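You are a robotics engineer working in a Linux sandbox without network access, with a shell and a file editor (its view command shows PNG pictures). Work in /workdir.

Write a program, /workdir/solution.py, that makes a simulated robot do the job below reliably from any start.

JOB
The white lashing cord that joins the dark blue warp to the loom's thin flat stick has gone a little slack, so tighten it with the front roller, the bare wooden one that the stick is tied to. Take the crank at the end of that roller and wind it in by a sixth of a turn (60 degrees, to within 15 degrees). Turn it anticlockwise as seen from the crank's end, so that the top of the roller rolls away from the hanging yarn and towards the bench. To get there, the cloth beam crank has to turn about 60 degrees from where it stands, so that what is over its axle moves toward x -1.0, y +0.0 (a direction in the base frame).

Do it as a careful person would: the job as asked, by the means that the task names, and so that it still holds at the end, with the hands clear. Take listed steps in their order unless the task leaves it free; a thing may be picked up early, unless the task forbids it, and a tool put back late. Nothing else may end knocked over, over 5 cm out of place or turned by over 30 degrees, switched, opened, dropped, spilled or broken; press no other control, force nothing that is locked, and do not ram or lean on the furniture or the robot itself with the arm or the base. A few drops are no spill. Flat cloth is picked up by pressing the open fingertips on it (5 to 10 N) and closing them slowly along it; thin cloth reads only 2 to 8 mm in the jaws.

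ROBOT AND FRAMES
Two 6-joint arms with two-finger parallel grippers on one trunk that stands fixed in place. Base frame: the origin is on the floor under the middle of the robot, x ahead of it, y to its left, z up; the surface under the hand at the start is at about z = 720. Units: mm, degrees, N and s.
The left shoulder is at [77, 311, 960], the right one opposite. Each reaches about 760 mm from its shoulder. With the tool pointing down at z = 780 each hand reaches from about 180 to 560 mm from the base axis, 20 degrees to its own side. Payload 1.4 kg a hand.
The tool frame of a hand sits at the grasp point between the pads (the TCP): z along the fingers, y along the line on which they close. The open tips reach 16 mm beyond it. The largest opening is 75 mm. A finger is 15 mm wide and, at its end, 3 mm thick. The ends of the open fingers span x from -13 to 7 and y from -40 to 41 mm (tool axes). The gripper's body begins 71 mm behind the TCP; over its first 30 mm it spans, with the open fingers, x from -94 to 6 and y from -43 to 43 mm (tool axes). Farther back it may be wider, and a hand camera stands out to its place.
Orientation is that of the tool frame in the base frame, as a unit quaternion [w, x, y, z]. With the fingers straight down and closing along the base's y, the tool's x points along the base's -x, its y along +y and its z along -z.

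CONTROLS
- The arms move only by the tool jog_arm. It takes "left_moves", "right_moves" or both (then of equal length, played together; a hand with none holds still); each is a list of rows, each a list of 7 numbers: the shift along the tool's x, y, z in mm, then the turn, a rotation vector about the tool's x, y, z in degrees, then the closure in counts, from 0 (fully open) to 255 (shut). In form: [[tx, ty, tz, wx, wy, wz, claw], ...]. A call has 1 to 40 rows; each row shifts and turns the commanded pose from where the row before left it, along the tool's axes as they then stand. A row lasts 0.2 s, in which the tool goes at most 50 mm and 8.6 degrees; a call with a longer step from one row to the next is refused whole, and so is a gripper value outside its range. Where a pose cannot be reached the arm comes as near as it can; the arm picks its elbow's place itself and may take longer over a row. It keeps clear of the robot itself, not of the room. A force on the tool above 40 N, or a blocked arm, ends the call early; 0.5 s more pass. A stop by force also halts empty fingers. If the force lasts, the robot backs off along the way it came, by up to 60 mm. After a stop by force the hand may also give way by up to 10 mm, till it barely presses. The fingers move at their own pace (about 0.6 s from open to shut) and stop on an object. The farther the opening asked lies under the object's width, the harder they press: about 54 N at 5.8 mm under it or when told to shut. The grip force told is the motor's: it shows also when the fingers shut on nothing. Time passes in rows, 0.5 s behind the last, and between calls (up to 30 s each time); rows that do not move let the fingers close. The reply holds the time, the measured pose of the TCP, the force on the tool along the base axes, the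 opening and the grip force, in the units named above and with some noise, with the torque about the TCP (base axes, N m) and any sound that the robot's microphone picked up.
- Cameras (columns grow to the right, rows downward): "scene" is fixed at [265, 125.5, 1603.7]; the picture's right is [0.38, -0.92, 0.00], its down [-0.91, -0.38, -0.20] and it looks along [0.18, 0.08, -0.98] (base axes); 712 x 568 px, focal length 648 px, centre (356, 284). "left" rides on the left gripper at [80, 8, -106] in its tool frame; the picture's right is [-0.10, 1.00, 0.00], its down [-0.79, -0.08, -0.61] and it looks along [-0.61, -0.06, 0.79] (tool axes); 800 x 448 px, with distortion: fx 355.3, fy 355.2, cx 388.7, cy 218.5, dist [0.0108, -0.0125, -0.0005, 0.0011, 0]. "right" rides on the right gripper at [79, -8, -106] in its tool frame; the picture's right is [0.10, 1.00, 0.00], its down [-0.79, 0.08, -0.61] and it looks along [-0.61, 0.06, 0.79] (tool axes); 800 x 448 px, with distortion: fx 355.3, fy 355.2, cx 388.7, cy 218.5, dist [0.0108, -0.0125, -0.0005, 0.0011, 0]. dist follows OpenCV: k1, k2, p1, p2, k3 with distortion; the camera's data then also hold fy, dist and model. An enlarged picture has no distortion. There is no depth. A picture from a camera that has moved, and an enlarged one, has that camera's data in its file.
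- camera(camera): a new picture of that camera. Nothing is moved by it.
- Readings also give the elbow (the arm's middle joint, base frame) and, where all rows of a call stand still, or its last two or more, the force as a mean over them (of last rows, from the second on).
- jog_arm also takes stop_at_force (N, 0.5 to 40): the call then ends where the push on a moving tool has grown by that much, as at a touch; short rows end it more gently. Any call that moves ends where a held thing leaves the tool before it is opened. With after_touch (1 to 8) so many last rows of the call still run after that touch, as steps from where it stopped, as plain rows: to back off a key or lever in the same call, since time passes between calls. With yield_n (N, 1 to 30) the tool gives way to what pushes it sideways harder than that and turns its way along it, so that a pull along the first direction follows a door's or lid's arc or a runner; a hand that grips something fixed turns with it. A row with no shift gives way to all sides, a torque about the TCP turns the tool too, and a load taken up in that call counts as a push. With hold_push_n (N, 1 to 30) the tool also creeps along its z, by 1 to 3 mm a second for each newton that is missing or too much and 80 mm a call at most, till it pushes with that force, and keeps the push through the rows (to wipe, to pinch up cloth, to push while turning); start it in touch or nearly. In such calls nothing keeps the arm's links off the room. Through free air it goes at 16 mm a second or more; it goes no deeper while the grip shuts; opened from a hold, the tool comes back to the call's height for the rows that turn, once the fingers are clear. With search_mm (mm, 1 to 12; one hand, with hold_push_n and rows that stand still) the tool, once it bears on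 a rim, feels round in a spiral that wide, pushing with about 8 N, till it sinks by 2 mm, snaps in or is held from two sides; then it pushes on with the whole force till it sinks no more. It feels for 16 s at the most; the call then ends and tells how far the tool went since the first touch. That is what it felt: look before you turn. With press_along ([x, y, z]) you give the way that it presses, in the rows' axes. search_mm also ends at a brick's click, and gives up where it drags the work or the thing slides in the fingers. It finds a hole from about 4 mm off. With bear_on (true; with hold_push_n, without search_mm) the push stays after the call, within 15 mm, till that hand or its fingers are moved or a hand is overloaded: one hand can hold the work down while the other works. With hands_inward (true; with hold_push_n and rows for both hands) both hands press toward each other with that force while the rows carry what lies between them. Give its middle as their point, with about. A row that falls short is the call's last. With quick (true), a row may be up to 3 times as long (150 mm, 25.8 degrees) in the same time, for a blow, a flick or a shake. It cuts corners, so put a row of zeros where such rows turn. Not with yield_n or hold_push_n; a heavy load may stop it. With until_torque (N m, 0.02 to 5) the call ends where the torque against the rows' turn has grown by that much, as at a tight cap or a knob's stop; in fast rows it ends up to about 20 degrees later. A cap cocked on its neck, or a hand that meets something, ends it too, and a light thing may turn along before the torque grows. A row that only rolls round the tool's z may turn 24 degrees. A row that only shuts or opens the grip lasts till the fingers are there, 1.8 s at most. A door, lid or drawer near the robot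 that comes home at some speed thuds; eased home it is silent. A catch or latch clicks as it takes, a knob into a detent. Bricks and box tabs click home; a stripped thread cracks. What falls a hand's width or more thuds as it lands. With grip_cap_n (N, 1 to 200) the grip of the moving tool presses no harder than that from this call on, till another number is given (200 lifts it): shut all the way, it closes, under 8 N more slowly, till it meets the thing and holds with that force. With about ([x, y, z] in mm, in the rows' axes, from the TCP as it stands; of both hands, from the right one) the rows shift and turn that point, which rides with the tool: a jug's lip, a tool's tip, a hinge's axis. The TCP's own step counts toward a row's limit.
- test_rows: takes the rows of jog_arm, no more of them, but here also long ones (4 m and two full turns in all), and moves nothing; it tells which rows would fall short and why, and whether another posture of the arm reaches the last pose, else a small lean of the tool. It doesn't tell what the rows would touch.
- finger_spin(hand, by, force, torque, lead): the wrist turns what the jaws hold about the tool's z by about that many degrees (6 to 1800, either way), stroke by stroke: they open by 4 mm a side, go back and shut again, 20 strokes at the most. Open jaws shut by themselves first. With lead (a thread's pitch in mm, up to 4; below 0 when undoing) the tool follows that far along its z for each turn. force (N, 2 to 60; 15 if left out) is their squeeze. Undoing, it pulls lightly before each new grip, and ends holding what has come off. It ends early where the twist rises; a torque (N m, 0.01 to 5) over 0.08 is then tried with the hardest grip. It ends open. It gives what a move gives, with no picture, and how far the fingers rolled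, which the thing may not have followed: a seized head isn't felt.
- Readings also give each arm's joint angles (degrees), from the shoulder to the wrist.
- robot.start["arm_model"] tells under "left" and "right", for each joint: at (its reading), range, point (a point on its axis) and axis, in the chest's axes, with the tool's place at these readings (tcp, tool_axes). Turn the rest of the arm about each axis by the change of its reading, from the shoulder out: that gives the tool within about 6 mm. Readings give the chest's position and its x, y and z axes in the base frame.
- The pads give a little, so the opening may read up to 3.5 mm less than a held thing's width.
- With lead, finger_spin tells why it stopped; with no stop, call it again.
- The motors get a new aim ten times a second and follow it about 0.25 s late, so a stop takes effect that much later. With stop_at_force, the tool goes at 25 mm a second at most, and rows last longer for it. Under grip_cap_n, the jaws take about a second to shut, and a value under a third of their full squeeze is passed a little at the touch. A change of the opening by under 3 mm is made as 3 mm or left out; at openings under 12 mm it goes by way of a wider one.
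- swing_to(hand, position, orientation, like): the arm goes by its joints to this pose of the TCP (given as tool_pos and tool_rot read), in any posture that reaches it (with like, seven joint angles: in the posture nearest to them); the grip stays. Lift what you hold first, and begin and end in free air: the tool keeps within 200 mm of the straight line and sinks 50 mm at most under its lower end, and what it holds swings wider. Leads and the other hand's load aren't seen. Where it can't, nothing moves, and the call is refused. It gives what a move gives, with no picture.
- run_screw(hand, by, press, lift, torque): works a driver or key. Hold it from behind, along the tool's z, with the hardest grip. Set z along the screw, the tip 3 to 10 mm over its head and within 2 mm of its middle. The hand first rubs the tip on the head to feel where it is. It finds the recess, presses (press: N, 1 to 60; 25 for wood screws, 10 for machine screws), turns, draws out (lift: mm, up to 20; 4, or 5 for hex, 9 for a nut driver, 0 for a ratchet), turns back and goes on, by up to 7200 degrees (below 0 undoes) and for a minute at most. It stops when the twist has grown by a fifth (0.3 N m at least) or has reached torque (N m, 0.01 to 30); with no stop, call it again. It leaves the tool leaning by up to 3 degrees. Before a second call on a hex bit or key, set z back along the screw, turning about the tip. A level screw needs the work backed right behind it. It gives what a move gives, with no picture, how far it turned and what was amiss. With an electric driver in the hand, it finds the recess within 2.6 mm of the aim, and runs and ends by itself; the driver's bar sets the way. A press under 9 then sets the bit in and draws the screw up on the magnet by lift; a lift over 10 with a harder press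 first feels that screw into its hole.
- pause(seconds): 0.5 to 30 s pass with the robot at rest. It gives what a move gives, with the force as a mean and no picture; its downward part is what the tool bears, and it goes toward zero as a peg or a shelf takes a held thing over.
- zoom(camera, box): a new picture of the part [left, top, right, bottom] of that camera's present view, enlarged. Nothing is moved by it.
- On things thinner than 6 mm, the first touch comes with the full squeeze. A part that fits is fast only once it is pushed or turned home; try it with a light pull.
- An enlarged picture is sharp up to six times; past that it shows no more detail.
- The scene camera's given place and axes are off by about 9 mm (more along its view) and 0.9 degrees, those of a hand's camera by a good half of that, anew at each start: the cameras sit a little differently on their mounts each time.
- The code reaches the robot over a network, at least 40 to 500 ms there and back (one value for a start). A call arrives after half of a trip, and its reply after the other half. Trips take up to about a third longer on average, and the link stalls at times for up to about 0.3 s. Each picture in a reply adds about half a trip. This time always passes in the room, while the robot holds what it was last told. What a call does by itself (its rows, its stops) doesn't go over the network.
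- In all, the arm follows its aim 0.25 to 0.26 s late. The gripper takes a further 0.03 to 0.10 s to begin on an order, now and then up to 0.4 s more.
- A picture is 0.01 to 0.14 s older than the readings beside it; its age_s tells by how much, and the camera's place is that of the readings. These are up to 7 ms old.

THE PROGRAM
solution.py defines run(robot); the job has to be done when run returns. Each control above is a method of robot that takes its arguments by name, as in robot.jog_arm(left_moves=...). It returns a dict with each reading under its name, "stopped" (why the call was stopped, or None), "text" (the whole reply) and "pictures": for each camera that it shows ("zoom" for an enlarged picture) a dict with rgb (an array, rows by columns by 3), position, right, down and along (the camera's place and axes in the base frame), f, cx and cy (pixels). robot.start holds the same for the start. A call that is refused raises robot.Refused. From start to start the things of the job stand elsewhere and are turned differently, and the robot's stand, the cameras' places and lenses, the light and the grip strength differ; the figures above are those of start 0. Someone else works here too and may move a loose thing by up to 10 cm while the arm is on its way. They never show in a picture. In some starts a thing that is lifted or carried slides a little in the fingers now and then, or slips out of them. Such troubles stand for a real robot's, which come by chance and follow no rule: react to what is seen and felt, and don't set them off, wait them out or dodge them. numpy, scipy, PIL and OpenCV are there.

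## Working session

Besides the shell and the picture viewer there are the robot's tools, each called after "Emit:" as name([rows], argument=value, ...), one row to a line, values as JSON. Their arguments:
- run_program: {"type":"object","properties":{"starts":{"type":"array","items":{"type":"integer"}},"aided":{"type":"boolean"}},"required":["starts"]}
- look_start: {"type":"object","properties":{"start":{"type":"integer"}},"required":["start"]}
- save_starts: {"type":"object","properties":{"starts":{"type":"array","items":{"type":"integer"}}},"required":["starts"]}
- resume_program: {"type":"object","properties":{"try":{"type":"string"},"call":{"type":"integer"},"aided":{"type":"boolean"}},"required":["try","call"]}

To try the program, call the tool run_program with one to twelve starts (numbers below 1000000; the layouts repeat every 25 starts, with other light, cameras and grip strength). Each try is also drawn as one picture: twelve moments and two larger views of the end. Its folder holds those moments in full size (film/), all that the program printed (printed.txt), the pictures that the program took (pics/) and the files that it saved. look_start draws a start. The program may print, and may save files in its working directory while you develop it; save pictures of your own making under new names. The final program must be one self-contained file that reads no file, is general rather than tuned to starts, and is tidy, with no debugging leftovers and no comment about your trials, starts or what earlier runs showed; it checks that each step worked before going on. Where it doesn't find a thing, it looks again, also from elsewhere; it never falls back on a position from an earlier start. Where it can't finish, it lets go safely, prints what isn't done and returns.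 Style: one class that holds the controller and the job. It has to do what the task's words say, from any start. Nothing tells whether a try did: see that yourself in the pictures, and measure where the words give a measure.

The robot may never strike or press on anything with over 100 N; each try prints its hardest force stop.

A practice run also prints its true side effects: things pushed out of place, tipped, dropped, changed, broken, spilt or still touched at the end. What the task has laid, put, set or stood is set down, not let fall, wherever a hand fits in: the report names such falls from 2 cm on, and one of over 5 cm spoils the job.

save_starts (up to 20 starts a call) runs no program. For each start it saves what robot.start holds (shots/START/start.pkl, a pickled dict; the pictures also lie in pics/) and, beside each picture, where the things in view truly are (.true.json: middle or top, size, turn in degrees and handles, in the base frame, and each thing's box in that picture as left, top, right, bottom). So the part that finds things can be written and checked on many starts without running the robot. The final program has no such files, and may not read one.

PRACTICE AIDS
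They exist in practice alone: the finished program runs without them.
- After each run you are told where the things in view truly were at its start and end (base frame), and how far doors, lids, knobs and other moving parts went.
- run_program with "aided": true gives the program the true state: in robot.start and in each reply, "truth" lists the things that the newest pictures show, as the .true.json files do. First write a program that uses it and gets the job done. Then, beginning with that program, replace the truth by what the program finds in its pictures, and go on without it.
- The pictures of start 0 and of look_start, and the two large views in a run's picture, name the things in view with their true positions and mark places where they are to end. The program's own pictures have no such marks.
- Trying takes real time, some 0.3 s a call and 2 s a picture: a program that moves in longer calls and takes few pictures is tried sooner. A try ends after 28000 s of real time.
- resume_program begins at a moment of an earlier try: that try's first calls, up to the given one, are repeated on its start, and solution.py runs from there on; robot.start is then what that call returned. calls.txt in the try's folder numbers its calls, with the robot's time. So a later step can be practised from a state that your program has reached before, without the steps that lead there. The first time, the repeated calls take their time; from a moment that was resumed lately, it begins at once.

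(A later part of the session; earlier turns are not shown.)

```bash
cd /workdir && ls runs/010_start31 && cut -c1-250 runs/010_start31/trace.txt | head -95
```

```text
calls.txt
film
film.png
log.pkl
pics
printed.txt
solution.py
trace.txt
calibrate True [-1.7 -0.1  2.1]
FIT ok [703.4  16.8 658.7   0.4   0.9 209.5] [100. 100.] d [  4.2  -1.1 -13.4   0.4   0.9  -0.5] n 6 err [13.4 14.8 -6.3  0.4  0.9 -0.5] rel [-281.1  211.6  260.6] cpu 0.4
  jog 17 t 6.0 sum [ -1.3 218.2 205.1 -37.9 -26.7  82.5] pos [604.2   3.5 795.2] dip 48.3 el 81.0 F [-4.0, -3.1, 2.5] gap 75.0 rel [-41.1 -40.1 159. ] now -60.0  
FIT ok [695.4  16.2 681.    2.9  -0.9 212. ] [94. 89.] d [-7.9 -0.6 22.4  2.5 -1.8  2.5] n 6 err [ 5.4 14.2 16.   2.9 -0.9  2. ] rel [-37.4 -33.  138.7] cpu 0.2
  jog 9 t 8.9 sum [-36.9 -33.4  93.8  -0.3  -0.4   0.1] pos [647.2 -17.9 701.6] dip 47.6 el 65.4 F [-7.5, -2.9, 4.1] gap 75.0 rel [-1.4 -3.3 44.4] now -60.0  
FIT ok [691.1   8.7 682.    2.8  -0.6 214.5] [100.  98.] d [-4.3 -7.5  1.  -0.2  0.3  2.5] n 6 err [ 1.1  6.7 17.   2.8 -0.6  4.5] rel [-8.5 -5.8 40.9] cpu 0.1
dip 42
  jog 5 t 11.6 sum [-8.7 -8.5 22.6 -5.6  0.5 -1.1] pos [656.6 -20.6 679.4] dip 42.4 el 64.4 F [-8.6, -3.3, 5.7] gap 75.0 rel [-3.1  0.5 18.8] now -60.0  
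  jog 1 t 12.4 sum [-3.   0.4  0.8 -0.4 -0.4 -0.1] pos [659.6 -22.7 681. ] dip 41.5 el 64.4 F [0.8, 2.0, -1.3] gap 75.0 rel [-0.8 -3.  17.9] now -60.0  
FIT ok [689.4   6.9 682.5   2.8  -0.5 213.5] [100.  95.] d [-1.6 -1.8  0.5  0.   0.1 -1. ] n 6 err [-0.6  4.9 17.5  2.8 -0.5  3.5] rel [-2.4 -3.6 15.8] cpu 0.2
  jog 3 t 14.1 sum [-2.3 -3.5 13.8  0.5 -0.1  0.1] pos [669.3 -25.2 669.6] dip 41.2 el 59.0 F [-11.4, -4.6, 7.2] gap 75.0 rel [ 2.2 -1.5  1.4] now -60.0  
  jog 1 t 14.9 sum [ 2.2 -1.5 -0.6  0.8  0.1  0. ] pos [667.9 -24.9 667.8] dip 42.2 el 58.0 F [-3.2, -1.3, 2.9] gap 75.0 rel [1.9 0.8 1.2] now -60.0  
FIT ok [687.9   7.8 682.2   2.9  -0.3 213.6] [100. 100.] d [-1.5  0.9 -0.3  0.1  0.2  0.1] n 6 err [-2.1  5.8 17.2  2.9 -0.3  3.6] rel [ 2.9 -0.4  0.5] cpu 0.2
WIND
  jog 3 t 20.4 sum [0 0 0 0 0 0] pos [668.  -24.1 667.4] dip 42.4 el 57.7 F [1.6, 0.5, 0.5] gap 18.5 rel [ 2.1 -0.2  0.1] now -60.0  
  jog 3 t 22.1 sum [ 0.2 -0.9  8.1  0.   0.   0. ] pos [671.2 -23.  663.3] dip 42.8 el 54.4 F [-9.9, -4.8, 6.5] gap 18.2 rel [ 1.7  0.6 -5.1] now -51.6  
FIT ok [688.5   8.1 682.1   2.8  -0.3 222.4] [100.  96.] d [ 0.6  0.3 -0.1 -0.1  0.1 -0.2] n 6 err [-1.5  6.1 17.1  2.8 -0.3  4. ] rel [ 1.5  0.5 -1. ] cpu 0.2
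  jog 3 t 24.3 sum [0.1 0.2 8.1 0.  0.  0. ] pos [680.2 -22.6 659.1] dip 42.5 el 48.5 F [-5.4, -2.2, 5.0] gap 18.0 rel [  2.4  -2.5 -10.4] now -36.7  
FIT ok [690.3   8.4 683.4   2.8  -0.3 238.6] [97. 95.] d [ 1.8  0.4  1.3  0.  -0.  -0.3] n 6 err [ 0.3  6.4 18.4  2.8 -0.3  5.3] rel [ 2.   0.  -3.2] cpu 0.2
  jog 3 t 26.5 sum [-0.8  4.1  7.2  0.   0.   0. ] pos [688.5 -22.7 656.9] dip 42.2 el 42.4 F [-8.3, -4.1, 6.5] gap 17.8 rel [  3.1  -3.9 -10.8] now -25.4  
FIT ok [693.2   8.  684.9   3.   -0.3 249.4] [94. 97.] d [ 2.9 -0.5  1.5  0.2  0.  -3.7] n 6 err [ 3.2  6.  19.9  3.  -0.3  4.8] rel [ 2.   0.3 -5.3] cpu 0.2
  jog 3 t 28.9 sum [-1.   4.4  6.   0.   0.   0. ] pos [695.7 -21.6 657.4] dip 42.5 el 35.0 F [0.3, 0.5, 0.7] gap 17.6 rel [  1.6  -5.  -10.4] now -18.0  
FIT ok [696.3   8.8 686.9   3.   -0.3 256.8] [94. 97.] d [ 3.2  0.9  2.   0.   0.  -4.1] n 6 err [ 6.3  6.8 21.9  3.  -0.3  4.8] rel [ 2.  -0.  -6.5] cpu 0.2
  jog 2 t 30.3 sum [0.6 4.8 3.  0.  0.  0. ] pos [700.9 -21.8 657.8] dip 42.6 el 28.5 F [-9.1, -4.4, 7.0] gap 17.6 rel [  2.7  -3.8 -10. ] now -14.0  
FIT ok [699.3   8.6 688.3   3.   -0.2 260.8] [89. 97.] d [ 3.  -0.2  1.4 -0.1  0.  -4.6] n 6 err [ 9.3  6.6 23.3  3.  -0.2  4.8] rel [ 2.1  0.2 -7.4] cpu 0.2
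  jog 2 t 31.8 sum [-0.6  3.2  2.   0.   0.   0. ] pos [704.9 -22.1 658.7] dip 42.5 el 22.3 F [-5.9, -1.4, 5.3] gap 17.6 rel [ 2.7 -3.2 -9.7] now -12.1  
FIT ok [702.2   8.5 689.9   2.9  -0.3 262.7] [90. 97.] d [ 2.9 -0.1  1.6 -0.  -0.  -4.5] n 6 err [12.2  6.5 24.9  2.9 -0.3  4.8] rel [ 2.3  0.4 -8. ] cpu 0.2
  jog 2 t 33.2 sum [-0.6  3.   1.4  0.   0.   0. ] pos [706.5 -23.  659.6] dip 42.4 el 19.5 F [2.6, 0.8, 0.8] gap 17.6 rel [ 3.3 -1.4 -8.5] now -12.0  
FIT ok [703.6   7.8 689.8   2.9  -0.3 263. ] [90. 97.] d [ 1.4 -0.7 -0.   0.  -0.1 -2. ] n 6 err [13.6  5.8 24.8  2.9 -0.3  5. ] rel [ 2.4 -0.4 -7.4] cpu 0.2
  jog 1 t 34.5 sum [-1.1  2.3  1.6  0.   0.   0. ] pos [706.3 -23.  659.1] dip 42.4 el 19.5 F [1.1, -0.5, 1.4] gap 17.6 rel [ 2.4  0.1 -7.6] now -12.0  ['right hand out of reach, approached as far as the arm can: row 1 (row 1: the arm is stretched; s
FIT ok [703.7   7.7 689.7   2.9  -0.3 263. ] [ 90. 100.] d [ 0.  -0.  -0.1 -0.   0.   0.1] n 6 err [13.7  5.7 24.7  2.9 -0.3  5. ] rel [ 2.4  0.  -7.5] cpu 0.2
  jog 1 t 35.8 sum [-0.2  0.7  2.5  0.   0.   0. ] pos [706.2 -22.7 656.7] dip 42.3 el 16.5 F [-2.2, -0.8, 4.2] gap 17.6 rel [ 2.3  1.9 -9.1] now -11.8  
FIT ok [703.6   7.8 687.9   3.   -0.4 263. ] [91. 97.] d [-0.   0.  -1.8  0.  -0.1 -1. ] n 6 err [13.6  5.8 22.9  3.  -0.4  4.8] rel [ 2.2  0.5 -7.9] cpu 0.2
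  jog 2 t 37.0 sum [-0.  -0.9  3.3  0.   0.   0. ] pos [706.3 -22.7 656.9] dip 42.3 el 16.5 F [-1.0, -0.5, 2.4] gap 17.6 rel [ 2.2  0.2 -7.9] now -11.8  ['right hand out of reach, approached as far as the arm can: row 1 (row 1: the arm is stretched; 
FIT ok [703.6   7.8 688.    3.   -0.4 263.1] [ 90. 100.] d [-0.   0.   0.1  0.  -0.   0.1] n 6 err [13.6  5.8 23.   3.  -0.4  4.9] rel [ 2.2  0.3 -7.9] cpu 0.2
  jog 1 t 38.2 sum [-0.2  1.3  2.1  0.   0.   0. ] pos [707.1 -23.4 658.4] dip 42.3 el 16.5 F [0.1, 0.8, 1.6] gap 17.6 rel [ 2.9 -1.3 -7.4] now -11.8  
FIT ok [704.3   7.2 688.9   2.9  -0.4 263.1] [90. 93.] d [ 0.7 -0.6  0.9 -0.1 -0.  -0.7] n 6 err [14.3  5.2 23.9  2.9 -0.4  4.9] rel [ 2.2 -0.2 -7.6] cpu 0.2
  jog 2 t 39.5 sum [-0.8  2.6  1.4  0.   0.   0. ] pos [707.1 -23.4 658.4] dip 42.3 el 16.5 F [0.0, -0.2, 2.2] gap 17.6 rel [ 2.2 -0.2 -7.6] now -11.8  ['right hand out of reach, approached as far as the arm can: row 1 (row 1: the arm is stretched; s
FIT ok [704.3   7.2 688.9   3.   -0.4 263.1] [88. 97.] d [-0.   0.   0.   0.1  0.   0. ] n 6 err [14.3  5.2 23.9  3.  -0.4  4.9] rel [ 2.3 -0.2 -7.6] cpu 0.2
WOUND 49.49802884877636 -11.8
LETGO
  jog 3 t 41.5 sum [0 0 0 0 0 0] pos [704.8 -23.  653.7] dip 42.6 el 15.8 F [0.6, -0.4, 0.7] gap 75.0 rel [ 2.1  4.8 -9.1] now -11.8  
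  jog 5 t 43.2 sum [ 2.6 13.7 -5.5  0.   0.   0. ] pos [702.6 -24.7 653.5] dip 43.9 el 18.3 F [-3.0, -1.1, -0.3] gap 75.0 rel [ 3.5  6.3 -7.5] now -11.8  
  jog 5 t 44.8 sum [ -0.    6.3 -12.    0.    0.    0. ] pos [699.7 -25.2 665.1] dip 44.0 el 31.4 F [7.8, 3.5, -5.1] gap 75.0 rel [ 2.8 -0.1  2.6] now -11.8  
  jog 5 t 46.5 sum [  0.   -0.1 -12.    0.    0.    0. ] pos [690.3 -26.8 673.6] dip 44.1 el 43.3 F [9.3, 3.1, -5.4] gap 75.0 rel [ 2.7  0.4 15.3] now -11.8  
  jog 5 t 48.2 sum [  0.    0.4 -12.    0.    0.    0. ] pos [682.8 -28.4 681.4] dip 44.1 el 50.5 F [7.1, 2.8, -4.4] gap 75.0 rel [ 2.9 -0.  26.3] now -11.8  
  jog 5 t 49.8 sum [  0.  -0. -12.   0.   0.   0.] pos [674.  -29.8 690.5] dip 44.3 el 57.2 F [9.6, 4.4, -5.4] gap 75.0 rel [ 2.6 -0.3 39. ] now -11.8  
  jog 2 t 50.9 sum [ 0.  -0.3 -6.   0.   0.   0. ] pos [670.3 -31.2 694.7] dip 44.1 el 60.1 F [6.7, 3.4, -3.6] gap 75.0 rel [ 3.3 -0.9 44.7] now -11.8  
  jog 7 t 52.9 sum [  42.6   40.  -106.2   -2.1    0.4    0.3] pos [617.3  -3.4 800.9] dip 42.0 el 84.2 F [4.8, 1.7, -4.7] gap 75.0 rel [-40.  -46.1 150.1] now -11.8  
FIT ok [696.3  16.  681.5   3.1  -0.7 262.2] [92. 92.] d [-8.   8.8 -7.4  0.2 -0.3 -0.9] n 6 err [ 6.3 14.  16.5  3.1 -0.7  4. ] rel [-31.  -57.3 150. ] cpu 0.1
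  jog 11 t 56.1 sum [-31.  -57.3 105.   -0.   -0.1   0.2] pos [661.6 -16.8 700.8] dip 40.8 el 65.5 F [-9.3, -3.0, 4.9] gap 75.0 rel [ -4.  -13.5  52.7] now -11.8  
  jog 2 t 57.2 sum [ -3.9 -12.6   7.8   1.2  -0.   -0.4] pos [659.9 -19.2 685.7] dip 41.9 el 64.0 F [-4.8, -1.3, 4.7] gap 75.0 rel [-0.3 -0.2 44.6] now -11.8  
FIT ok [689.4   7.7 682.3   2.9  -0.3 261.7] [ 99. 100.] d [-6.9 -8.3  0.9 -0.2  0.4 -0.5] n 6 err [-0.6  5.7 17.3  2.9 -0.3  3.5] rel [-7.9 -4.  37.7] cpu 0.2
dip 48
  jog 4 t 59.3 sum [-7.9 -1.3 19.8  6.  -0.1  0.5] pos [675.7 -22.9 670.9] dip 47.7 el 46.5 F [-13.9, -4.9, 6.1] gap 75.0 rel [-1.1 -1.9 17. ] now -11.8  
FIT ok [693.9   7.3 683.9   2.8  -0.4 261.9] [100.  81.] d [ 4.5 -0.3  1.5 -0.1 -0.1  0.2] n 6 err [ 3.9  5.3 18.9  2.8 -0.4  3.7] rel [-1.8  2.5 18.8] cpu 0.2
  jog 3 t 60.9 sum [-1.8  2.6 16.8  0.3  0.2  0.7] pos [689.8 -23.  660.7] dip 47.9 el 30.9 F [-11.4, -4.9, 5.0] gap 75.0 rel [ 0.7 -1.   2. ] now -11.8  
FIT ok [700.5   6.2 687.7   2.9  -0.6 262.8] [95. 97.] d [ 6.5 -1.1  3.8  0.1 -0.2  0.9] n 6 err [10.5  4.2 22.7  2.9 -0.6  4.6] rel [-0.7  6.5  3.7] cpu 0.2
  jog 2 t 62.4 sum [-0.7  6.5  1.7  0.1  0.2  0.3] pos [695.7 -23.2 664.3] dip 47.8 el 23.6 F [-7.7, -2.5, 3.8] gap 75.0 rel [-0.3 -0.3  2.4] now -11.8  
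FIT ok [703.8   6.2 689.6   2.8  -0.5 263. ] [96. 91.] d [ 3.4 -0.   1.9 -0.1  0.1  0.2] n 6 err [13.8  4.2 24.6  2.8 -0.5  4.8] rel [-0.5  3.6  3.3] cpu 0.2
WIND
  jog 3 t 67.9 sum [0 0 0 0 0 0] pos [699.  -23.3 663.5] dip 46.6 el 22.9 F [5.0, 1.5, -0.5] gap 18.4 rel [0.1 1.7 0.6] now -16.7  
  jog 1 t 68.7 sum [-0.4  1.4  2.   0.   0.   0. ] pos [700.  -23.3 663.5] dip 46.7 el 18.2 F [-0.8, 1.1, -0.8] gap 18.4 rel [ 0.1  1.  -0.1] now -17.2  
FIT ok [704.6   7.4 690.    2.7  -0.3 257.7] [100.  97.] d [ 0.8  1.3  0.5 -0.1  0.2 -7.1] n 6 err [14.6  5.4 25.   2.7 -0.3  4.9] rel [ 1.6  0.6 -1.4] cpu 0.2
  jog 2 t 70.2 sum [-0.3  2.2  3.7  0.   0.   0. ] pos [700.4 -24.  663.3] dip 46.7 el 17.5 F [-0.7, 0.5, -0.2] gap 18.4 rel [ 2.3  0.5 -1.8] now -17.2  
FIT ok [704.9   7.  689.6   2.7  -0.4 257.7] [100.  94.] d [ 0.3 -0.4 -0.4  0.  -0.  -0.8] n 6 err [14.9  5.  24.6  2.7 -0.4  4.9] rel [ 1.8  0.4 -1.3] cpu 0.2
  jog 2 t 71.5 sum [-1.1  2.   3.7  0.   0.   0. ] pos [700.2 -23.7 663.1] dip 46.7 el 17.4 F [-0.4, -0.1, 0.3] gap 18.4 rel [ 1.5  0.7 -1.4] now -17.2  ['right hand out of reach, approached as far as the arm can: row 1 (row 1: the arm is stretched; 
FIT ok [704.8   7.1 689.5   2.7  -0.4 257.7] [100.  94.] d [-0.1  0.1 -0.1 -0.  -0.   0.2] n 6 err [14.8  5.1 24.5  2.7 -0.4  4.9] rel [ 1.6  0.5 -1.4] cpu 0.2
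  jog 2 t 73.0 sum [-0.1  1.7  3.9  0.   0.   0. ] pos [700.2 -23.6 663.1] dip 46.7 el 17.4 F [-1.2, 0.1, 0.4] gap 18.4 rel [ 1.5  0.5 -1.4] now -17.2  ['right hand out of reach, approached as far as the arm can: row 2 (row 2: the arm is stretched; s
FIT ok [704.8   7.1 689.5   2.7  -0.3 257.6] [100.  97.] d [ 0.  0.  0. -0.  0. -0.] n 6 err [14.8  5.1 24.5  2.7 -0.3  4.8] rel [ 1.5  0.5 -1.4] cpu 0.2
  jog 2 t 74.4 sum [-0.2  2.   3.8  0.   0.   0. ] pos [699.5 -23.6 660.5] dip 47.0 el 16.2 F [0.6, 0.7, -0.5] gap 18.4 rel [ 1.8  2.8 -2.8] now -17.3  ['right hand out of reach, approached as far as the arm can: row 2 (row 2: the arm is stretched; s
FIT ok [704.2   7.5 686.7   2.7  -0.4 257.4] [99. 94.] d [-0.7  0.4 -2.8  0.  -0.1 -0.6] n 6 err [14.2  5.5 21.7  2.7 -0.4  4.7] rel [ 1.9  0.3 -1.3] cpu 0.2
  jog 2 t 76.1 sum [-0.6 -0.3  5.1  0.   0.   0. ] pos [700.8 -23.6 663.3] dip 46.6 el 16.1 F [2.8, 0.4, 0.3] gap 18.4 rel [ 1.7 -2.6 -0.1] now -17.5  ['right hand out of reach, approached as far as the arm can: row 2 (row 2: the arm is stretched; sh
FIT ok [705.7   6.8 689.5   2.7  -0.4 257.5] [100.  91.] d [ 1.5 -0.7  2.8 -0.  -0.  -0.4] n 6 err [15.7  4.8 24.5  2.7 -0.4  5. ] rel [ 1.2  0.5 -1.2] cpu 0.2
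WOUND 43.920979049714674 -17.5
LETGO
  jog 3 t 78.2 sum [0 0 0 0 0 0] pos [690.  -28.5 645.2] dip 49.3 el 20.6 F [3.7, 0.5, -2.5] gap 75.0 rel [ 7.2 20.4 -7.2] now -17.5  
  jog 5 t 79.9 sum [ 3.1 12.9 -7.   0.   0.   0. ] pos [694.2 -27.4 660. ] dip 49.2 el 19.1 F [2.3, 1.4, -2.3] gap 75.0 rel [4.8 7.6 1.1] now -17.5  
  jog 5 t 81.5 sum [ -0.    7.6 -12.    0.    0.    0. ] pos [692.9 -28.2 671.5] dip 49.5 el 28.2 F [1.5, 1.1, -1.7] gap 75.0 rel [ 4.2  1.1 10.6] now -17.5  
  jog 5 t 83.2 sum [  0.    1.1 -12.    0.    0.    0. ] pos [685.5 -29.5 680.9] dip 49.7 el 39.5 F [1.3, 0.9, -1.3] gap 75.0 rel [ 3.8  0.7 22.7] now -17.5  
  jog 5 t 84.8 sum [  0.    0.7 -12.    0.    0.    0. ] pos [678.7 -31.5 690.7] dip 49.6 el 47.3 F [7.8, 2.9, -3.9] gap 75.0 rel [ 4.1 -0.5 34.7] now -17.5  
  jog 4 t 86.3 sum [  0.   -0.5 -10.3   0.    0.    0. ] pos [672.  -33.8 697.8] dip 49.6 el 53.4 F [6.7, 2.9, -3.2] gap 75.0 rel [ 5.   0.  44.7] now -17.5  
  jog 7 t 88.3 sum [  46.3   36.8 -110.2   -1.6   -0.    -0.9] pos [627.6  -4.4 815.2] dip 47.2 el 75.0 F [6.9, 3.0, -2.5] gap 75.0 rel [-41.  -49.1 155.5] now -17.5  
FIT ok [698.4  15.9 679.5   2.8  -0.4 253.9] [92. 96.] d [ -7.3   9.1 -10.    0.1   0.   -3.6] n 6 err [ 8.4 13.9 14.5  2.8 -0.4  1.4] rel [-32.2 -62.1 158. ] cpu 0.2
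  jog 12 t 91.8 sum [-31.8 -60.7 113.5   0.8  -0.3   0.2] pos [659.2 -17.1 699.8] dip 47.3 el 59.7 F [-8.0, -2.7, 3.6] gap 75.0 rel [-3.9 -6.7 54.9] now -17.5  
  jog 2 t 92.9 sum [-4.1 -6.1  9.9  0.7  0.3 -0.1] pos [664.9 -19.7 689.7] dip 47.5 el 56.0 F [-7.2, -2.5, 3.1] gap 75.0 rel [ 0.  -3.8 44.1] now -17.5  
FIT ok [690.6   8.  681.2   2.9  -0.5 256.1] [100. 100.] d [-7.8 -7.9  1.8  0.  -0.1  2.1] n 6 err [ 0.6  6.  16.2  2.9 -0.5  3.6] rel [-7.  -8.  37.2] cpu 0.2
dip 46
  jog 4 t 95.0 sum [-6.9 -8.6 19.1 -1.5 -0.1 -0.3] pos [670.1 -24.1 667.7] dip 46.7 el 51.8 F [1.4, 0.9, 0.0] gap 75.0 rel [ 0.1  2.8 18.3] now -17.5  
  jog 1 t 95.9 sum [ 0.2  2.6  0.3 -0.7 -0.2 -0.1] pos [671.2 -24.1 667.5] dip 46.6 el 51.5 F [-6.7, -2.8, 4.6] gap 75.0 rel [ 0.2  2.1 17.4] now -17.5  
FIT ok [691.3   6.8 682.4   2.8  -0.5 256.4] [100.  85.] d [ 0.8 -1.2  1.1 -0.1 -0.   0.4] n 6 err [ 1.3  4.8 17.4  2.8 -0.5  3.9] rel [-0.9  3.5 17. ] cpu 0.2
  jog 3 t 97.6 sum [-0.9  3.5 15.1 -0.5 -0.2 -0. ] pos [686.5 -21.4 662.1] dip 45.3 el 40.2 F [-11.0, -5.0, 5.8] gap 75.0 rel [-1.5 -3.9  2.3] now -17.5  
  jog 1 t 98.4 sum [-1.5 -3.9  0.3  0.7 -0.4  0.1] pos [685.5 -22.4 660.5] dip 45.7 el 40.2 F [0.4, 1.0, -0.8] gap 75.0 rel [-0.4 -2.1  2. ] now -17.5  
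FIT ok [696.    6.3 685.4   2.9  -0.4 256.5] [ 94. 100.] d [ 4.7 -0.5  3.1  0.1  0.1  0.1] n 6 err [ 6.   4.3 20.4  2.9 -0.4  4. ] rel [-1.1  3.4  3.1] cpu 0.2
WIND
```

View /workdir/runs/010_start31/film.png

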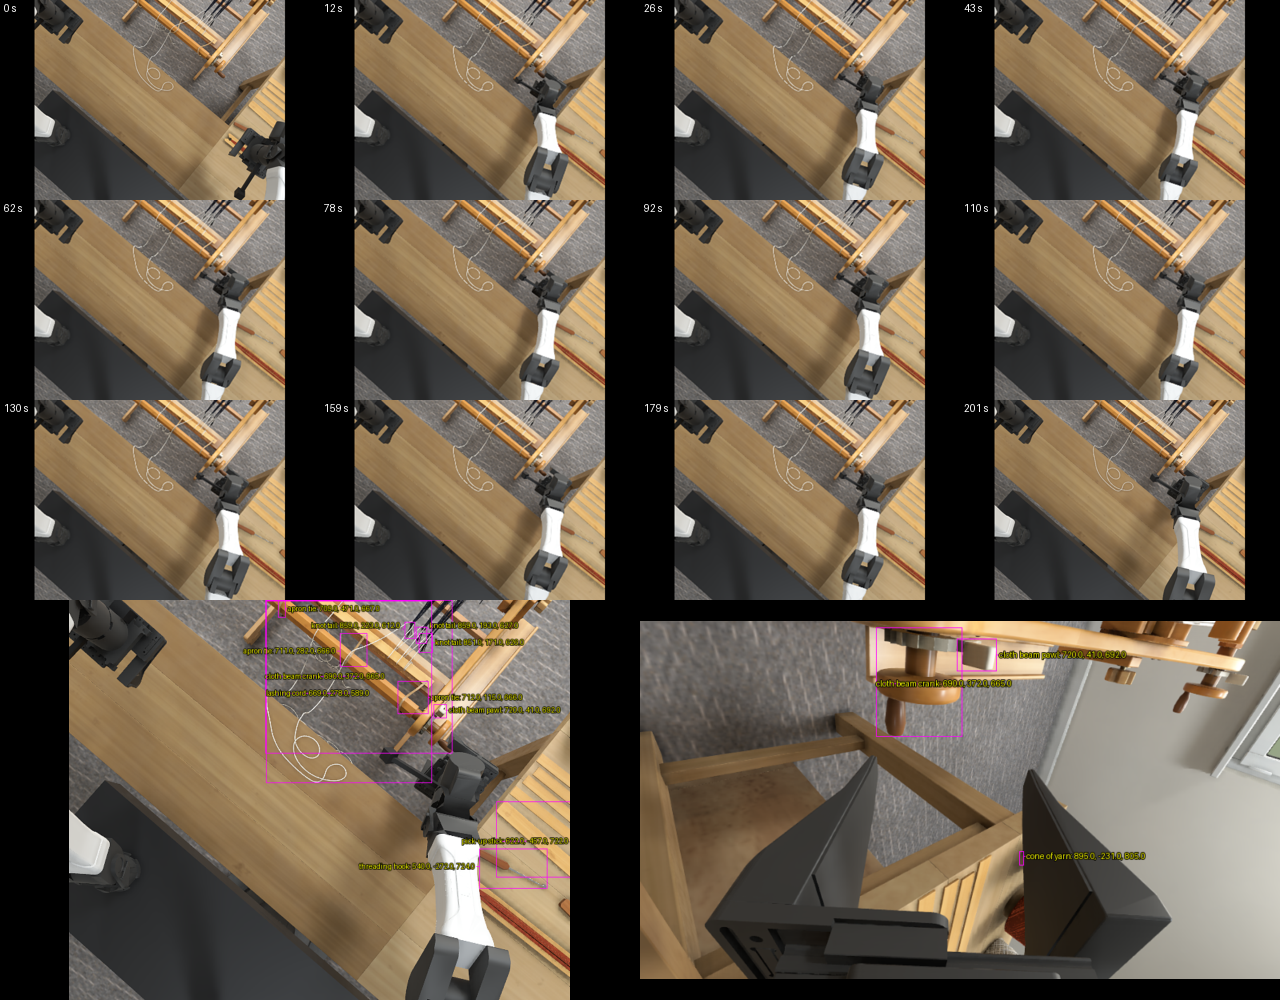

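```bash
cd /workdir && cat w/sol.py
```

```text
"""Winds the loom's front roller in by a sixth of a turn at its crank.

The crank is found by fitting its outline to pictures. The right hand takes
its peg and leads it round the axle while the hand camera measures the angle.

A crank pose is [x, y, z, tilt, yaw, angle]: the middle of the disc's outer
face, the axle's lean about the base's x and z, and the peg's bearing from +x
toward +z, which grows as the roller is wound in. Units are mm and degrees.
"""
import itertools

import cv2
import numpy as np
from scipy.spatial.transform import Rotation

# The turn. The aim lies just under 60 degrees, to spare the cord's loose loop over the roller.
AIM_TURN = 57.0
AIM_SLACK = 2.0
GOOD_TURN = (51.0, 74.0)
MOST_LAG = 45.0
ATTEMPTS = 5

# The crank: disc, peg and hub as (distance out from the disc's face, radius).
DISC = [(0, 30.9), (-0.9, 33), (-3, 33.9), (-11, 33.9), (-13.1, 33), (-14, 30.9)]
PEG = [(0, 3.3), (12.6, 7.85), (30.6, 9.3), (40.7, 7.2), (42, 5.85)]
HUB = [(-14, 11.8), (-34, 11.8)]
THROW = 24.0
PEG_BELLY, PEG_RADIUS = PEG[2]
CRANK_AXES = np.array([[1.0, 0, 0], [0, 0, -1], [0, 1, 0]])

# The zone ahead of the robot that is searched, and hand places that overlook it.
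ZONE = list(itertools.product((540, 640, 740), (-250, -150, -50, 50, 150), (670,)))
LOOKOUTS = [(440, 20, 900), (440, -130, 920), (500, 60, 860), (380, -280, 950)]
WIDE_TURNS = (-30, -15, 0, 15, 30)

# The open fingers: their tips in tool axes, and their outlines in pixels from the tips.
FINGERTIPS = np.array([(5.9, -39.4, 16), (5.1, 39.3, 16)])
FINGER_OUTLINES = [
    [(-60, 59), (-34, 38.5), (-2.3, 0.6), (4, 0.6), (5.3, 26), (0.8, 65)],
    [(-11.5, 65), (-11, 22), (-3.6, 0.4), (2, 0.2), (29.3, 36), (52, 58)],
]

# The grip. The fingers dip below level as steeply as the reach allows, which
# keeps the wrist off the bench, and lean a little toward the loom.
OPEN, SHUT = 0, 255
GRIP_FORCE = 20
OPEN_GAP = 73.0
HELD_GAP = (12.0, 22.0)
DIPS = range(48, 35, -2)
LEAN = 8.0
PEG_AHEAD = 2.0
PEG_DEPTH = (-25.0, 10.0)
STANDOFF = 45.0

# Taken up before the hand draws back; the shoulder's friction would else let it sink.
FRICTION_LIFT = np.array([5.0, 2.0, 14.0])

# Places from which the hand looks at the peg: (back along the fingers, to the left, up).
VIEWPOINTS = [(115, 35, 60), (115, 5, 45), (150, 65, 80)]


class CrankWinder:
    """The controller of the right arm and the job that it does."""

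    def __init__(self, robot):
        self.robot = robot
        self.note(robot.start)
        self.claw = OPEN
        self.dip = DIPS[0]
        self.camera_shift = np.zeros(3)
        self.crank = None
        self.start_angle = None
        self.at_crank = False
        self.parts = [self.revolve(DISC, 0), self.revolve(PEG, THROW), self.revolve(HUB, 0)]
        self.model = np.concatenate(self.parts)

    # ---- The crank's shape

    @staticmethod
    def revolve(profile, offset):
        """Points on a turned part whose axis lies `offset` from the axle."""
        a = np.linspace(0, 2 * np.pi, 48, endpoint=False)
        return np.concatenate([np.c_[offset + r * np.cos(a), r * np.sin(a), np.full(48, out)]
                               for out, r in profile])

    @staticmethod
    def place(pose, points):
        """Takes points from the crank's axes to the base frame."""
        lean = Rotation.from_rotvec([pose[3], 0, pose[4]], degrees=True).as_matrix()
        turn = Rotation.from_rotvec([0, 0, pose[5]], degrees=True).as_matrix()
        return pose[:3] + np.asarray(points) @ (lean @ CRANK_AXES @ turn).T

    def peg(self, turn=0.0):
        """The middle of the peg's belly, after a further turn of the crank."""
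        return self.place(self.crank + [0, 0, 0, 0, 0, turn], [THROW, 0, PEG_BELLY])

    @staticmethod
    def project(view, points):
        ray = points - view["position"]
        across = np.stack([ray @ view["right"], ray @ view["down"]], -1)
        return [view["cx"], view["cy"]] + view["f"] * across / (ray @ view["along"])[..., None]

    @staticmethod
    def scale(view, pose):
        """Pixels to the millimetre at the crank."""
        return view["f"] / ((pose[:3] - view["position"]) @ view["along"])

    def outline(self, view, pose, spacing):
        """Model points on the crank's silhouette, their normals in the picture and their parts."""
        scale = self.scale(view, pose)
        hulls = []
        for part in self.parts:
            pixels = self.project(view, self.place(pose, part)).astype(np.float32)
            order = cv2.convexHull(pixels, returnPoints=False)[:, 0]
            sides = np.roll(pixels[order], -1, 0) - pixels[order]
            lengths = np.linalg.norm(sides, axis=1) + 1e-9
            hulls.append((part[order], pixels[order], sides[:, ::-1] * [1, -1] / lengths[:, None], lengths))
        pieces = []
        for index, (corners, _, normals, lengths) in enumerate(hulls):
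            marks = np.r_[0, np.cumsum(lengths)]
            way = np.arange(0, marks[-1], spacing * scale)
            side = np.minimum(np.searchsorted(marks, way, "right") - 1, len(lengths) - 1)
            first, second = corners[side], np.roll(corners, -1, 0)[side]
            points = first + (second - first) * ((way - marks[side]) / lengths[side])[:, None]
            pixels = self.project(view, self.place(pose, points))
            keep = first[:, 2] != second[:, 2] if index == 2 else np.ones(len(way), bool)
            for _, others, outward, _ in hulls[:index] + hulls[index + 1:]:
                keep &= (pixels @ outward.T - (others * outward).sum(1)).max(1) > scale
            pieces.append((points[keep], normals[side][keep], np.full(keep.sum(), index)))
        return [np.concatenate(column) for column in zip(*pieces)]

    # ---- Pictures

    def prepare(self, picture, camera):
        """A picture without distortion, with its colours as ratios that bear a change of light."""
        view = {key: np.array(picture[key], float)
                for key in ("position", "right", "down", "along", "f", "cx", "cy")}
        rgb = picture["rgb"]
        if np.any(picture.get("dist")):
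            ideal = np.array([[view["f"], 0, view["cx"]], [0, view["f"], view["cy"]], [0, 0, 1]])
            lens = ideal.copy()
            lens[1, 1] = picture["fy"]
            rgb = cv2.undistort(rgb, lens, np.array(picture["dist"], float), None, ideal)
        if camera == "right":
            view["position"] += self.rot @ self.camera_shift
        view["rgb"] = cv2.GaussianBlur(rgb.astype(np.float32), (0, 0), 1.0)
        red, green, blue = cv2.split(np.log(view["rgb"] + 30))
        view["tone"] = np.dstack([1.5 * (red - green), green - blue, 0.4 * (red + green + blue) / 3])
        return view

    def picture(self, camera):
        return self.prepare(self.robot.camera(camera=camera)["pictures"][camera], camera)

    def closeup(self, camera, view, pose):
        """An enlarged picture round the crank, or None if that lies outside the view."""
        size = np.array(view["rgb"].shape[1::-1])
        middle = self.project(view, pose[:3])
        if np.any(middle < 0) or np.any(middle > size):
            return None
        half = np.minimum(80 * self.scale(view, pose) / size[1], 0.5) * size
        middle = np.clip(middle, half, size - half)
        box = [int(edge) for edge in np.r_[middle - half, middle + half]]
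        return self.prepare(self.robot.zoom(camera=camera, box=box)["pictures"]["zoom"], camera)

    @staticmethod
    def edge_field(view, scale):
        """The direction of the edge at each pixel, as a doubled angle so that its sign drops out."""
        tone = cv2.GaussianBlur(view["tone"], (0, 0), max(0.3, 0.6 * scale))
        gx, gy = (cv2.Sobel(tone, -1, *order) * float(scale) / 8 for order in ((1, 0), (0, 1)))
        xx, yy, xy = (gx * gx).sum(2), (gy * gy).sum(2), (gx * gy).sum(2)
        field = np.dstack([xx - yy, 2 * xy]) / (xx + yy + 0.03 ** 2)[..., None]
        return cv2.GaussianBlur(field.astype(np.float32), (0, 0), 1.2 * scale)

    def match(self, view, guesses, reach):
        """Slides each guess across the picture by up to `reach`; gives the poses, best first."""
        field = self.edge_field(view, np.median([self.scale(view, guess) for guess in guesses]))
        found = []
        for guess in guesses:
            scale = self.scale(view, guess)
            points, normals, part = self.outline(view, guess, 2.5)
            pixels = np.rint(self.project(view, self.place(guess, points))).astype(int)
            corner, size, margin = pixels.min(0), np.ptp(pixels, axis=0) + 1, int(reach * scale)
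            weight = np.where(part == 1, 1.5, 1.0)
            doubled = np.c_[normals[:, 0] ** 2 - normals[:, 1] ** 2, 2 * normals.prod(1)]
            template = np.zeros((size[1], size[0], 2), np.float32)
            np.add.at(template, tuple((pixels - corner).T[::-1]), doubled * (weight / weight.sum())[:, None])
            window = cv2.warpAffine(field, np.c_[np.eye(2), margin - corner],
                                    tuple(int(n) for n in size + 2 * margin), flags=cv2.INTER_NEAREST)
            _, score, _, (u, v) = cv2.minMaxLoc(cv2.matchTemplate(window, template, cv2.TM_CCORR))
            shift = ((u - margin) * view["right"] + (v - margin) * view["down"]) / scale
            found.append((score, guess + np.r_[shift, 0, 0, 0]))
        return [pose for _, pose in sorted(found, key=lambda item: -item[0])]

    @staticmethod
    def nearest_edges(view, pixels, normals, span):
        """How far along each normal the best edge within `span` pixels lies, and its strength."""
        way = np.arange(-np.ceil(span) - 1, np.ceil(span) + 1.01, 0.5)
        profile = 0
        for aside in (-1.5, 0, 1.5):
            start = pixels + aside * normals[:, ::-1] * [1, -1]
            at = (start[:, None] + way[None, :, None] * normals[:, None]).astype(np.float32)
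            profile += cv2.remap(view["tone"], at, None, cv2.INTER_LINEAR, borderMode=cv2.BORDER_REPLICATE) / 3
        slope = np.linalg.norm(profile[:, 2:] - profile[:, :-2], axis=2)
        left, middle, right = slope[:, :-2], slope[:, 1:-1], slope[:, 2:]
        peaks, way = middle * (middle >= left) * (middle >= right), way[2:-2]
        best = np.arange(len(pixels)), (peaks * np.exp(-0.5 * (1.5 * way / span) ** 2)).argmax(1)
        bend = np.minimum(left[best] - 2 * middle[best] + right[best], -1e-6)
        return way[best[1]] + 0.25 * np.clip((left[best] - right[best]) / bend, -1, 1), peaks[best]

    def refine(self, view, pose):
        """Pulls the outline onto the edges; gives the pose and the shares of disc and peg that fit."""
        size = np.array(view["rgb"].shape[1::-1])
        upright = np.array([0, 0, 0, 1, 1, 0]) / 5.0 ** 2
        damping = np.diag(upright + [1e-3, 1e-3, 1e-3, 0, 0, 2e-3])
        for span in (6, 4, 3, 2, 1.5, 1.2, 1.2):
            scale = self.scale(view, pose)
            points, normals, part = self.outline(view, pose, 1.5)
            pixels = self.project(view, self.place(pose, points))
            offset, strength = self.nearest_edges(view, pixels, normals, max(span * scale, 2))
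            strength = strength * ((pixels > 2) & (pixels < size - 3)).all(1)
            edges = pixels + offset[:, None] * normals
            for _ in range(4):
                miss, *nudged = [((edges - self.project(view, self.place(pose + step, points))) * normals).sum(1) / scale
                                 for step in np.r_[np.zeros((1, 6)), 0.01 * np.eye(6)]]
                slopes = (miss - np.array(nudged)) / 0.01
                weighted = 4 * slopes * np.minimum(strength / 0.04, 1) / (1 + (4 * miss / span) ** 2) ** 2
                pose = pose + np.linalg.solve(weighted @ slopes.T + damping, weighted @ miss - upright * pose)
        fits = (abs(miss) < 0.6) & (strength > 0.015)
        return pose, [fits[part == index].sum() / max((part == index).sum(), 12) for index in (0, 1)]

    def fit(self, view, guess, reach, turns):
        """The crank's pose in a picture, within about `reach` of a guess; None if nothing fits."""
        ray = guess[:3] - view["position"]
        ray /= np.linalg.norm(ray)
        depths = np.linspace(-reach, reach, 7 if reach > 20 else 3)
        for leans in ([(0, 0)], [(5, 0), (-5, 0), (0, 5), (0, -5)]):
            guesses = [guess + np.r_[depth * ray, lean, turn]
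                       for depth, lean, turn in itertools.product(depths, leans, turns)]
            fits = [self.refine(view, pose) for pose in self.match(view, guesses, reach)[:6]]
            pose, (disc, peg) = max(fits, key=lambda item: sum(item[1]))
            if disc > 0.75 and peg > 0.65 and np.all(abs(pose[3:5]) < 12):
                return pose
        return None

    def calibrate(self, view):
        """Finds from the open fingertips how far the hand camera sits from its given place."""
        shade = np.log(view["rgb"].mean(2) + 15)
        slope = np.dstack([cv2.Sobel(shade, -1, 1, 0), cv2.Sobel(shade, -1, 0, 1)]) / 8
        slope /= np.linalg.norm(slope, axis=2, keepdims=True) + 0.08
        planes, misses = [], []
        for tip, corners in zip(self.pos + FINGERTIPS @ self.rot.T, np.array(FINGER_OUTLINES)):
            points, normals = [], []
            for a, b in zip(corners, corners[1:]):
                length = np.linalg.norm(b - a)
                for share in np.arange(0.75, length, 1.5) / length:
                    points.append(a + share * (b - a))
                    normals.append((b - a)[::-1] * [1, -1] / length)
            weight = 1 / (1 + np.array(points)[:, 1] / 20)
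            pixel = self.project(view, tip)
            for way in (np.arange(-40, 41), np.arange(-6, 7) / 5):
                tries = pixel + list(itertools.product(way, way))
                at = (tries[:, None] + points).astype(np.float32)
                scores = (cv2.remap(slope, at, None, cv2.INTER_LINEAR) * normals).sum(2) @ weight / weight.sum()
                pixel = tries[scores.argmax()]
            if scores.max() < 0.4:
                return False
            for axis, slant in zip(("right", "down"), (pixel - [view["cx"], view["cy"]]) / view["f"]):
                planes.append(view[axis] - slant * view["along"])
                misses.append(planes[-1] @ (tip - view["position"]))
        shift = self.camera_shift + self.rot.T @ np.linalg.lstsq(planes, misses, rcond=None)[0]
        if np.linalg.norm(shift) > 20:
            return False
        self.camera_shift = shift
        return True

    # ---- The arm

    def note(self, reply):
        w, x, y, z = reply["right_tool_rot"]
        self.pos = np.array(reply["right_tool_pos"], float)
        self.rot = Rotation.from_quat([x, y, z, w]).as_matrix()
        self.gap = reply["right_finger_gap"]
        return reply

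    @staticmethod
    def attitude(dip):
        """Tool axes with the fingers ahead and down, closing across the peg, the camera over the loom."""
        dip, lean = np.radians([dip, LEAN])
        ahead, left = np.array([np.cos(dip), 0, -np.sin(dip)]), np.array([0, 1.0, 0])
        z = np.cos(lean) * ahead + np.sin(lean) * left
        x = np.cos(lean) * left - np.sin(lean) * ahead
        return np.c_[x, np.cross(z, x), z]

    def rows(self, shift, rot, step):
        """Rows that shift the tool in a straight line and turn it from its reading to `rot`."""
        turn = Rotation.from_matrix(self.rot.T @ rot).as_rotvec(degrees=True)
        count = int(np.ceil(max(np.linalg.norm(shift) / step, np.linalg.norm(turn) / 6, 1)))
        local = self.rot.T @ shift / count
        return [np.r_[Rotation.from_rotvec(-turn * row / count, degrees=True).apply(local),
                      turn / count, self.claw].tolist() for row in range(count)]

    def jog(self, rows, **options):
        """Plays rows; tells whether they ran to their end."""
        for first in range(0, len(rows), 40):
            if self.note(self.robot.jog_arm(right_moves=rows[first:first + 40], **options))["stopped"]:
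                return False
        return True

    def nudge(self, shift):
        """Shifts the tool slowly without turning it; tells whether the move ran to its end."""
        return self.jog(self.rows(shift, self.rot, 3))

    def move(self, goal, step=20, tolerance=8):
        """Moves to a place, and once more if the soft joints have left the tool short of it."""
        for _ in range(2):
            if not self.jog(self.rows(goal - self.pos, self.attitude(self.dip), step)):
                raise RuntimeError("the arm met something on its way")
            if np.linalg.norm(goal - self.pos) < tolerance:
                return

    def set_claw(self, claw):
        self.claw = claw
        return self.jog([[0, 0, 0, 0, 0, 0, claw]] * 3, grip_cap_n=GRIP_FORCE)

    def open_hand(self):
        for _ in range(3):
            if self.claw == OPEN and self.gap > OPEN_GAP:
                return
            self.set_claw(OPEN)
        raise RuntimeError("the hand does not open")

    def holding(self):
        return HELD_GAP[0] < self.gap < HELD_GAP[1]

    def peg_in_hand(self):
        """The peg's place in tool axes."""
        return self.rot.T @ (self.peg() - self.pos)

    def behind_peg(self, distance):
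        return self.peg() - distance * self.attitude(self.dip)[:, 2]

    def hand_travel(self, turn):
        """The hand's shift for a turn: the peg's arc, and its roll along the pad that drives it."""
        return self.peg(turn) - self.peg() + PEG_RADIUS * np.radians(turn) * self.attitude(self.dip)[:, 2]

    def choose_dip(self, turn):
        """Takes the steepest dip with which the arm reaches a little past the end of the turn."""
        for self.dip in DIPS:
            end = self.behind_peg(-5) + self.hand_travel(turn)
            rows = self.rows(end - self.pos, self.attitude(self.dip), 25)
            if "fall short" not in self.robot.test_rows(right_moves=rows)["text"]:
                return

    # ---- The job

    def turned(self):
        return 0.0 if self.start_angle is None else self.crank[5] - self.start_angle

    def search(self, camera):
        """Looks over the whole zone with one camera; tells whether the crank was found."""
        view = self.picture(camera)
        guesses = [np.array([*spot, 0, 0, angle], float) for spot in ZONE for angle in range(0, 360, 15)
                   if (spot - view["position"]) @ view["along"] > 150]
        tried = []
        for guess in self.match(view, guesses, 75) if guesses else []:
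            pixel = self.project(view, guess[:3])
            if any(np.linalg.norm(pixel - other) < 20 * self.scale(view, guess) for other in tried):
                continue
            tried.append(pixel)
            closeup = self.closeup(camera, view, guess)
            self.crank = closeup and self.fit(closeup, guess, 30, WIDE_TURNS)
            if self.crank is not None:
                return True
            if len(tried) == 3:
                break
        return False

    def watch(self, reach=10, turns=(-8, 0, 8)):
        """Measures the crank anew with the hand camera; tells whether it was seen."""
        pose = self.fit(self.picture("right"), self.crank, reach, turns)
        if pose is not None:
            self.crank = pose
        return pose is not None

    def inspect(self, reach):
        """Measures the crank from above the bench's edge, from other viewpoints if need be."""
        for back, left, up in VIEWPOINTS:
            self.move(self.behind_peg(back) + [0, left, up])
            self.at_crank = False
            if self.watch(reach, WIDE_TURNS):
                return True
        return False

    def find_crank(self):
        for lookout in [None, *LOOKOUTS]:
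            if lookout:
                self.move(np.array(lookout, float))
            if not self.camera_shift.any():
                self.calibrate(self.picture("right"))
            if any(self.search(camera) and self.inspect(55) for camera in ("scene", "right")):
                return
        raise RuntimeError("the crank was not found")

    def reach_for_peg(self):
        """Puts the open fingers round the peg; tells whether it lies between the pads."""
        self.at_crank = True
        self.move(self.behind_peg(STANDOFF), step=12, tolerance=5)
        if not self.watch(15):
            return False
        self.choose_dip(AIM_TURN - self.turned())
        for distance in (18, PEG_AHEAD, PEG_AHEAD, PEG_AHEAD):
            self.move(self.behind_peg(distance), step=6, tolerance=2.5)
            self.watch()
            miss = abs(self.peg_in_hand() - [0, 0, PEG_AHEAD])
            if np.all(miss < [3, 4, 3]):
                break
        return np.all(miss < [6, 8, 6])

    def wind(self):
        """Grips the peg and leads it round, till the turn is made or the grip is no longer good."""
        before = self.pos
        if not (self.set_claw(SHUT) and self.holding()):
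            return
        drift, lag = self.pos - before, 0.0
        while self.turned() < AIM_TURN - AIM_SLACK and lag < MOST_LAG:
            turn = np.clip(0.6 * (AIM_TURN - self.turned()), 2.5, 14)
            shift = self.hand_travel(turn)
            before, angle = self.pos, self.crank[5]
            # The command follows the hand wherever the crank has pushed it aside from its way.
            if not (self.nudge(shift + drift - shift * (drift @ shift) / (shift @ shift)) and self.holding()):
                return
            drift = self.pos - before - shift
            felt = turn * (self.pos - before) @ shift / (shift @ shift)
            self.crank[5] += felt
            self.watch()
            made = self.crank[5] - angle
            lag += turn - made
            if abs(made - felt) > 10 or not PEG_DEPTH[0] < self.peg_in_hand()[2] < PEG_DEPTH[1]:
                return

    def let_go(self):
        """Opens the hand and draws it back along the fingers, keeping the peg midway between them."""
        self.open_hand()
        if not self.at_crank:
            return
        shift = FRICTION_LIFT
        for _ in range(10):
            if not self.nudge(shift):
                raise RuntimeError("the hand met something on its way back")
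            _, aside, ahead = self.peg_in_hand()
            if ahead > STANDOFF - 4:
                return
            shift = self.rot @ [0, aside, -min(STANDOFF - ahead, 12)]

    def stand_clear(self):
        if self.at_crank:
            self.let_go()
            self.move(self.pos + [-20, 0, 110])
            self.at_crank = False

    def tighten(self):
        self.open_hand()
        self.find_crank()
        for _ in range(ATTEMPTS):
            if self.reach_for_peg():
                if self.start_angle is None:
                    self.start_angle = self.crank[5]
                self.wind()
            self.let_go()
            if not self.inspect(20):
                raise RuntimeError("the hand camera no longer shows the crank")
            if self.turned() > GOOD_TURN[0]:
                break
        if not GOOD_TURN[0] < self.turned() < GOOD_TURN[1]:
            raise RuntimeError(f"the crank stands {self.turned():.0f} degrees from where it stood")

    def run(self):
        try:
            self.tighten()
            print(f"The front roller is wound in by {self.turned():.0f} degrees.")
        except (RuntimeError, self.robot.Refused) as trouble:
            print(f"The roller is not known to be wound in by a sixth of a turn: {trouble}.")
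            try:
                self.stand_clear()
            except (RuntimeError, self.robot.Refused) as trouble:
                print(f"The hand is not clear of the crank: {trouble}.")


def run(robot):
    CrankWinder(robot).run()
```

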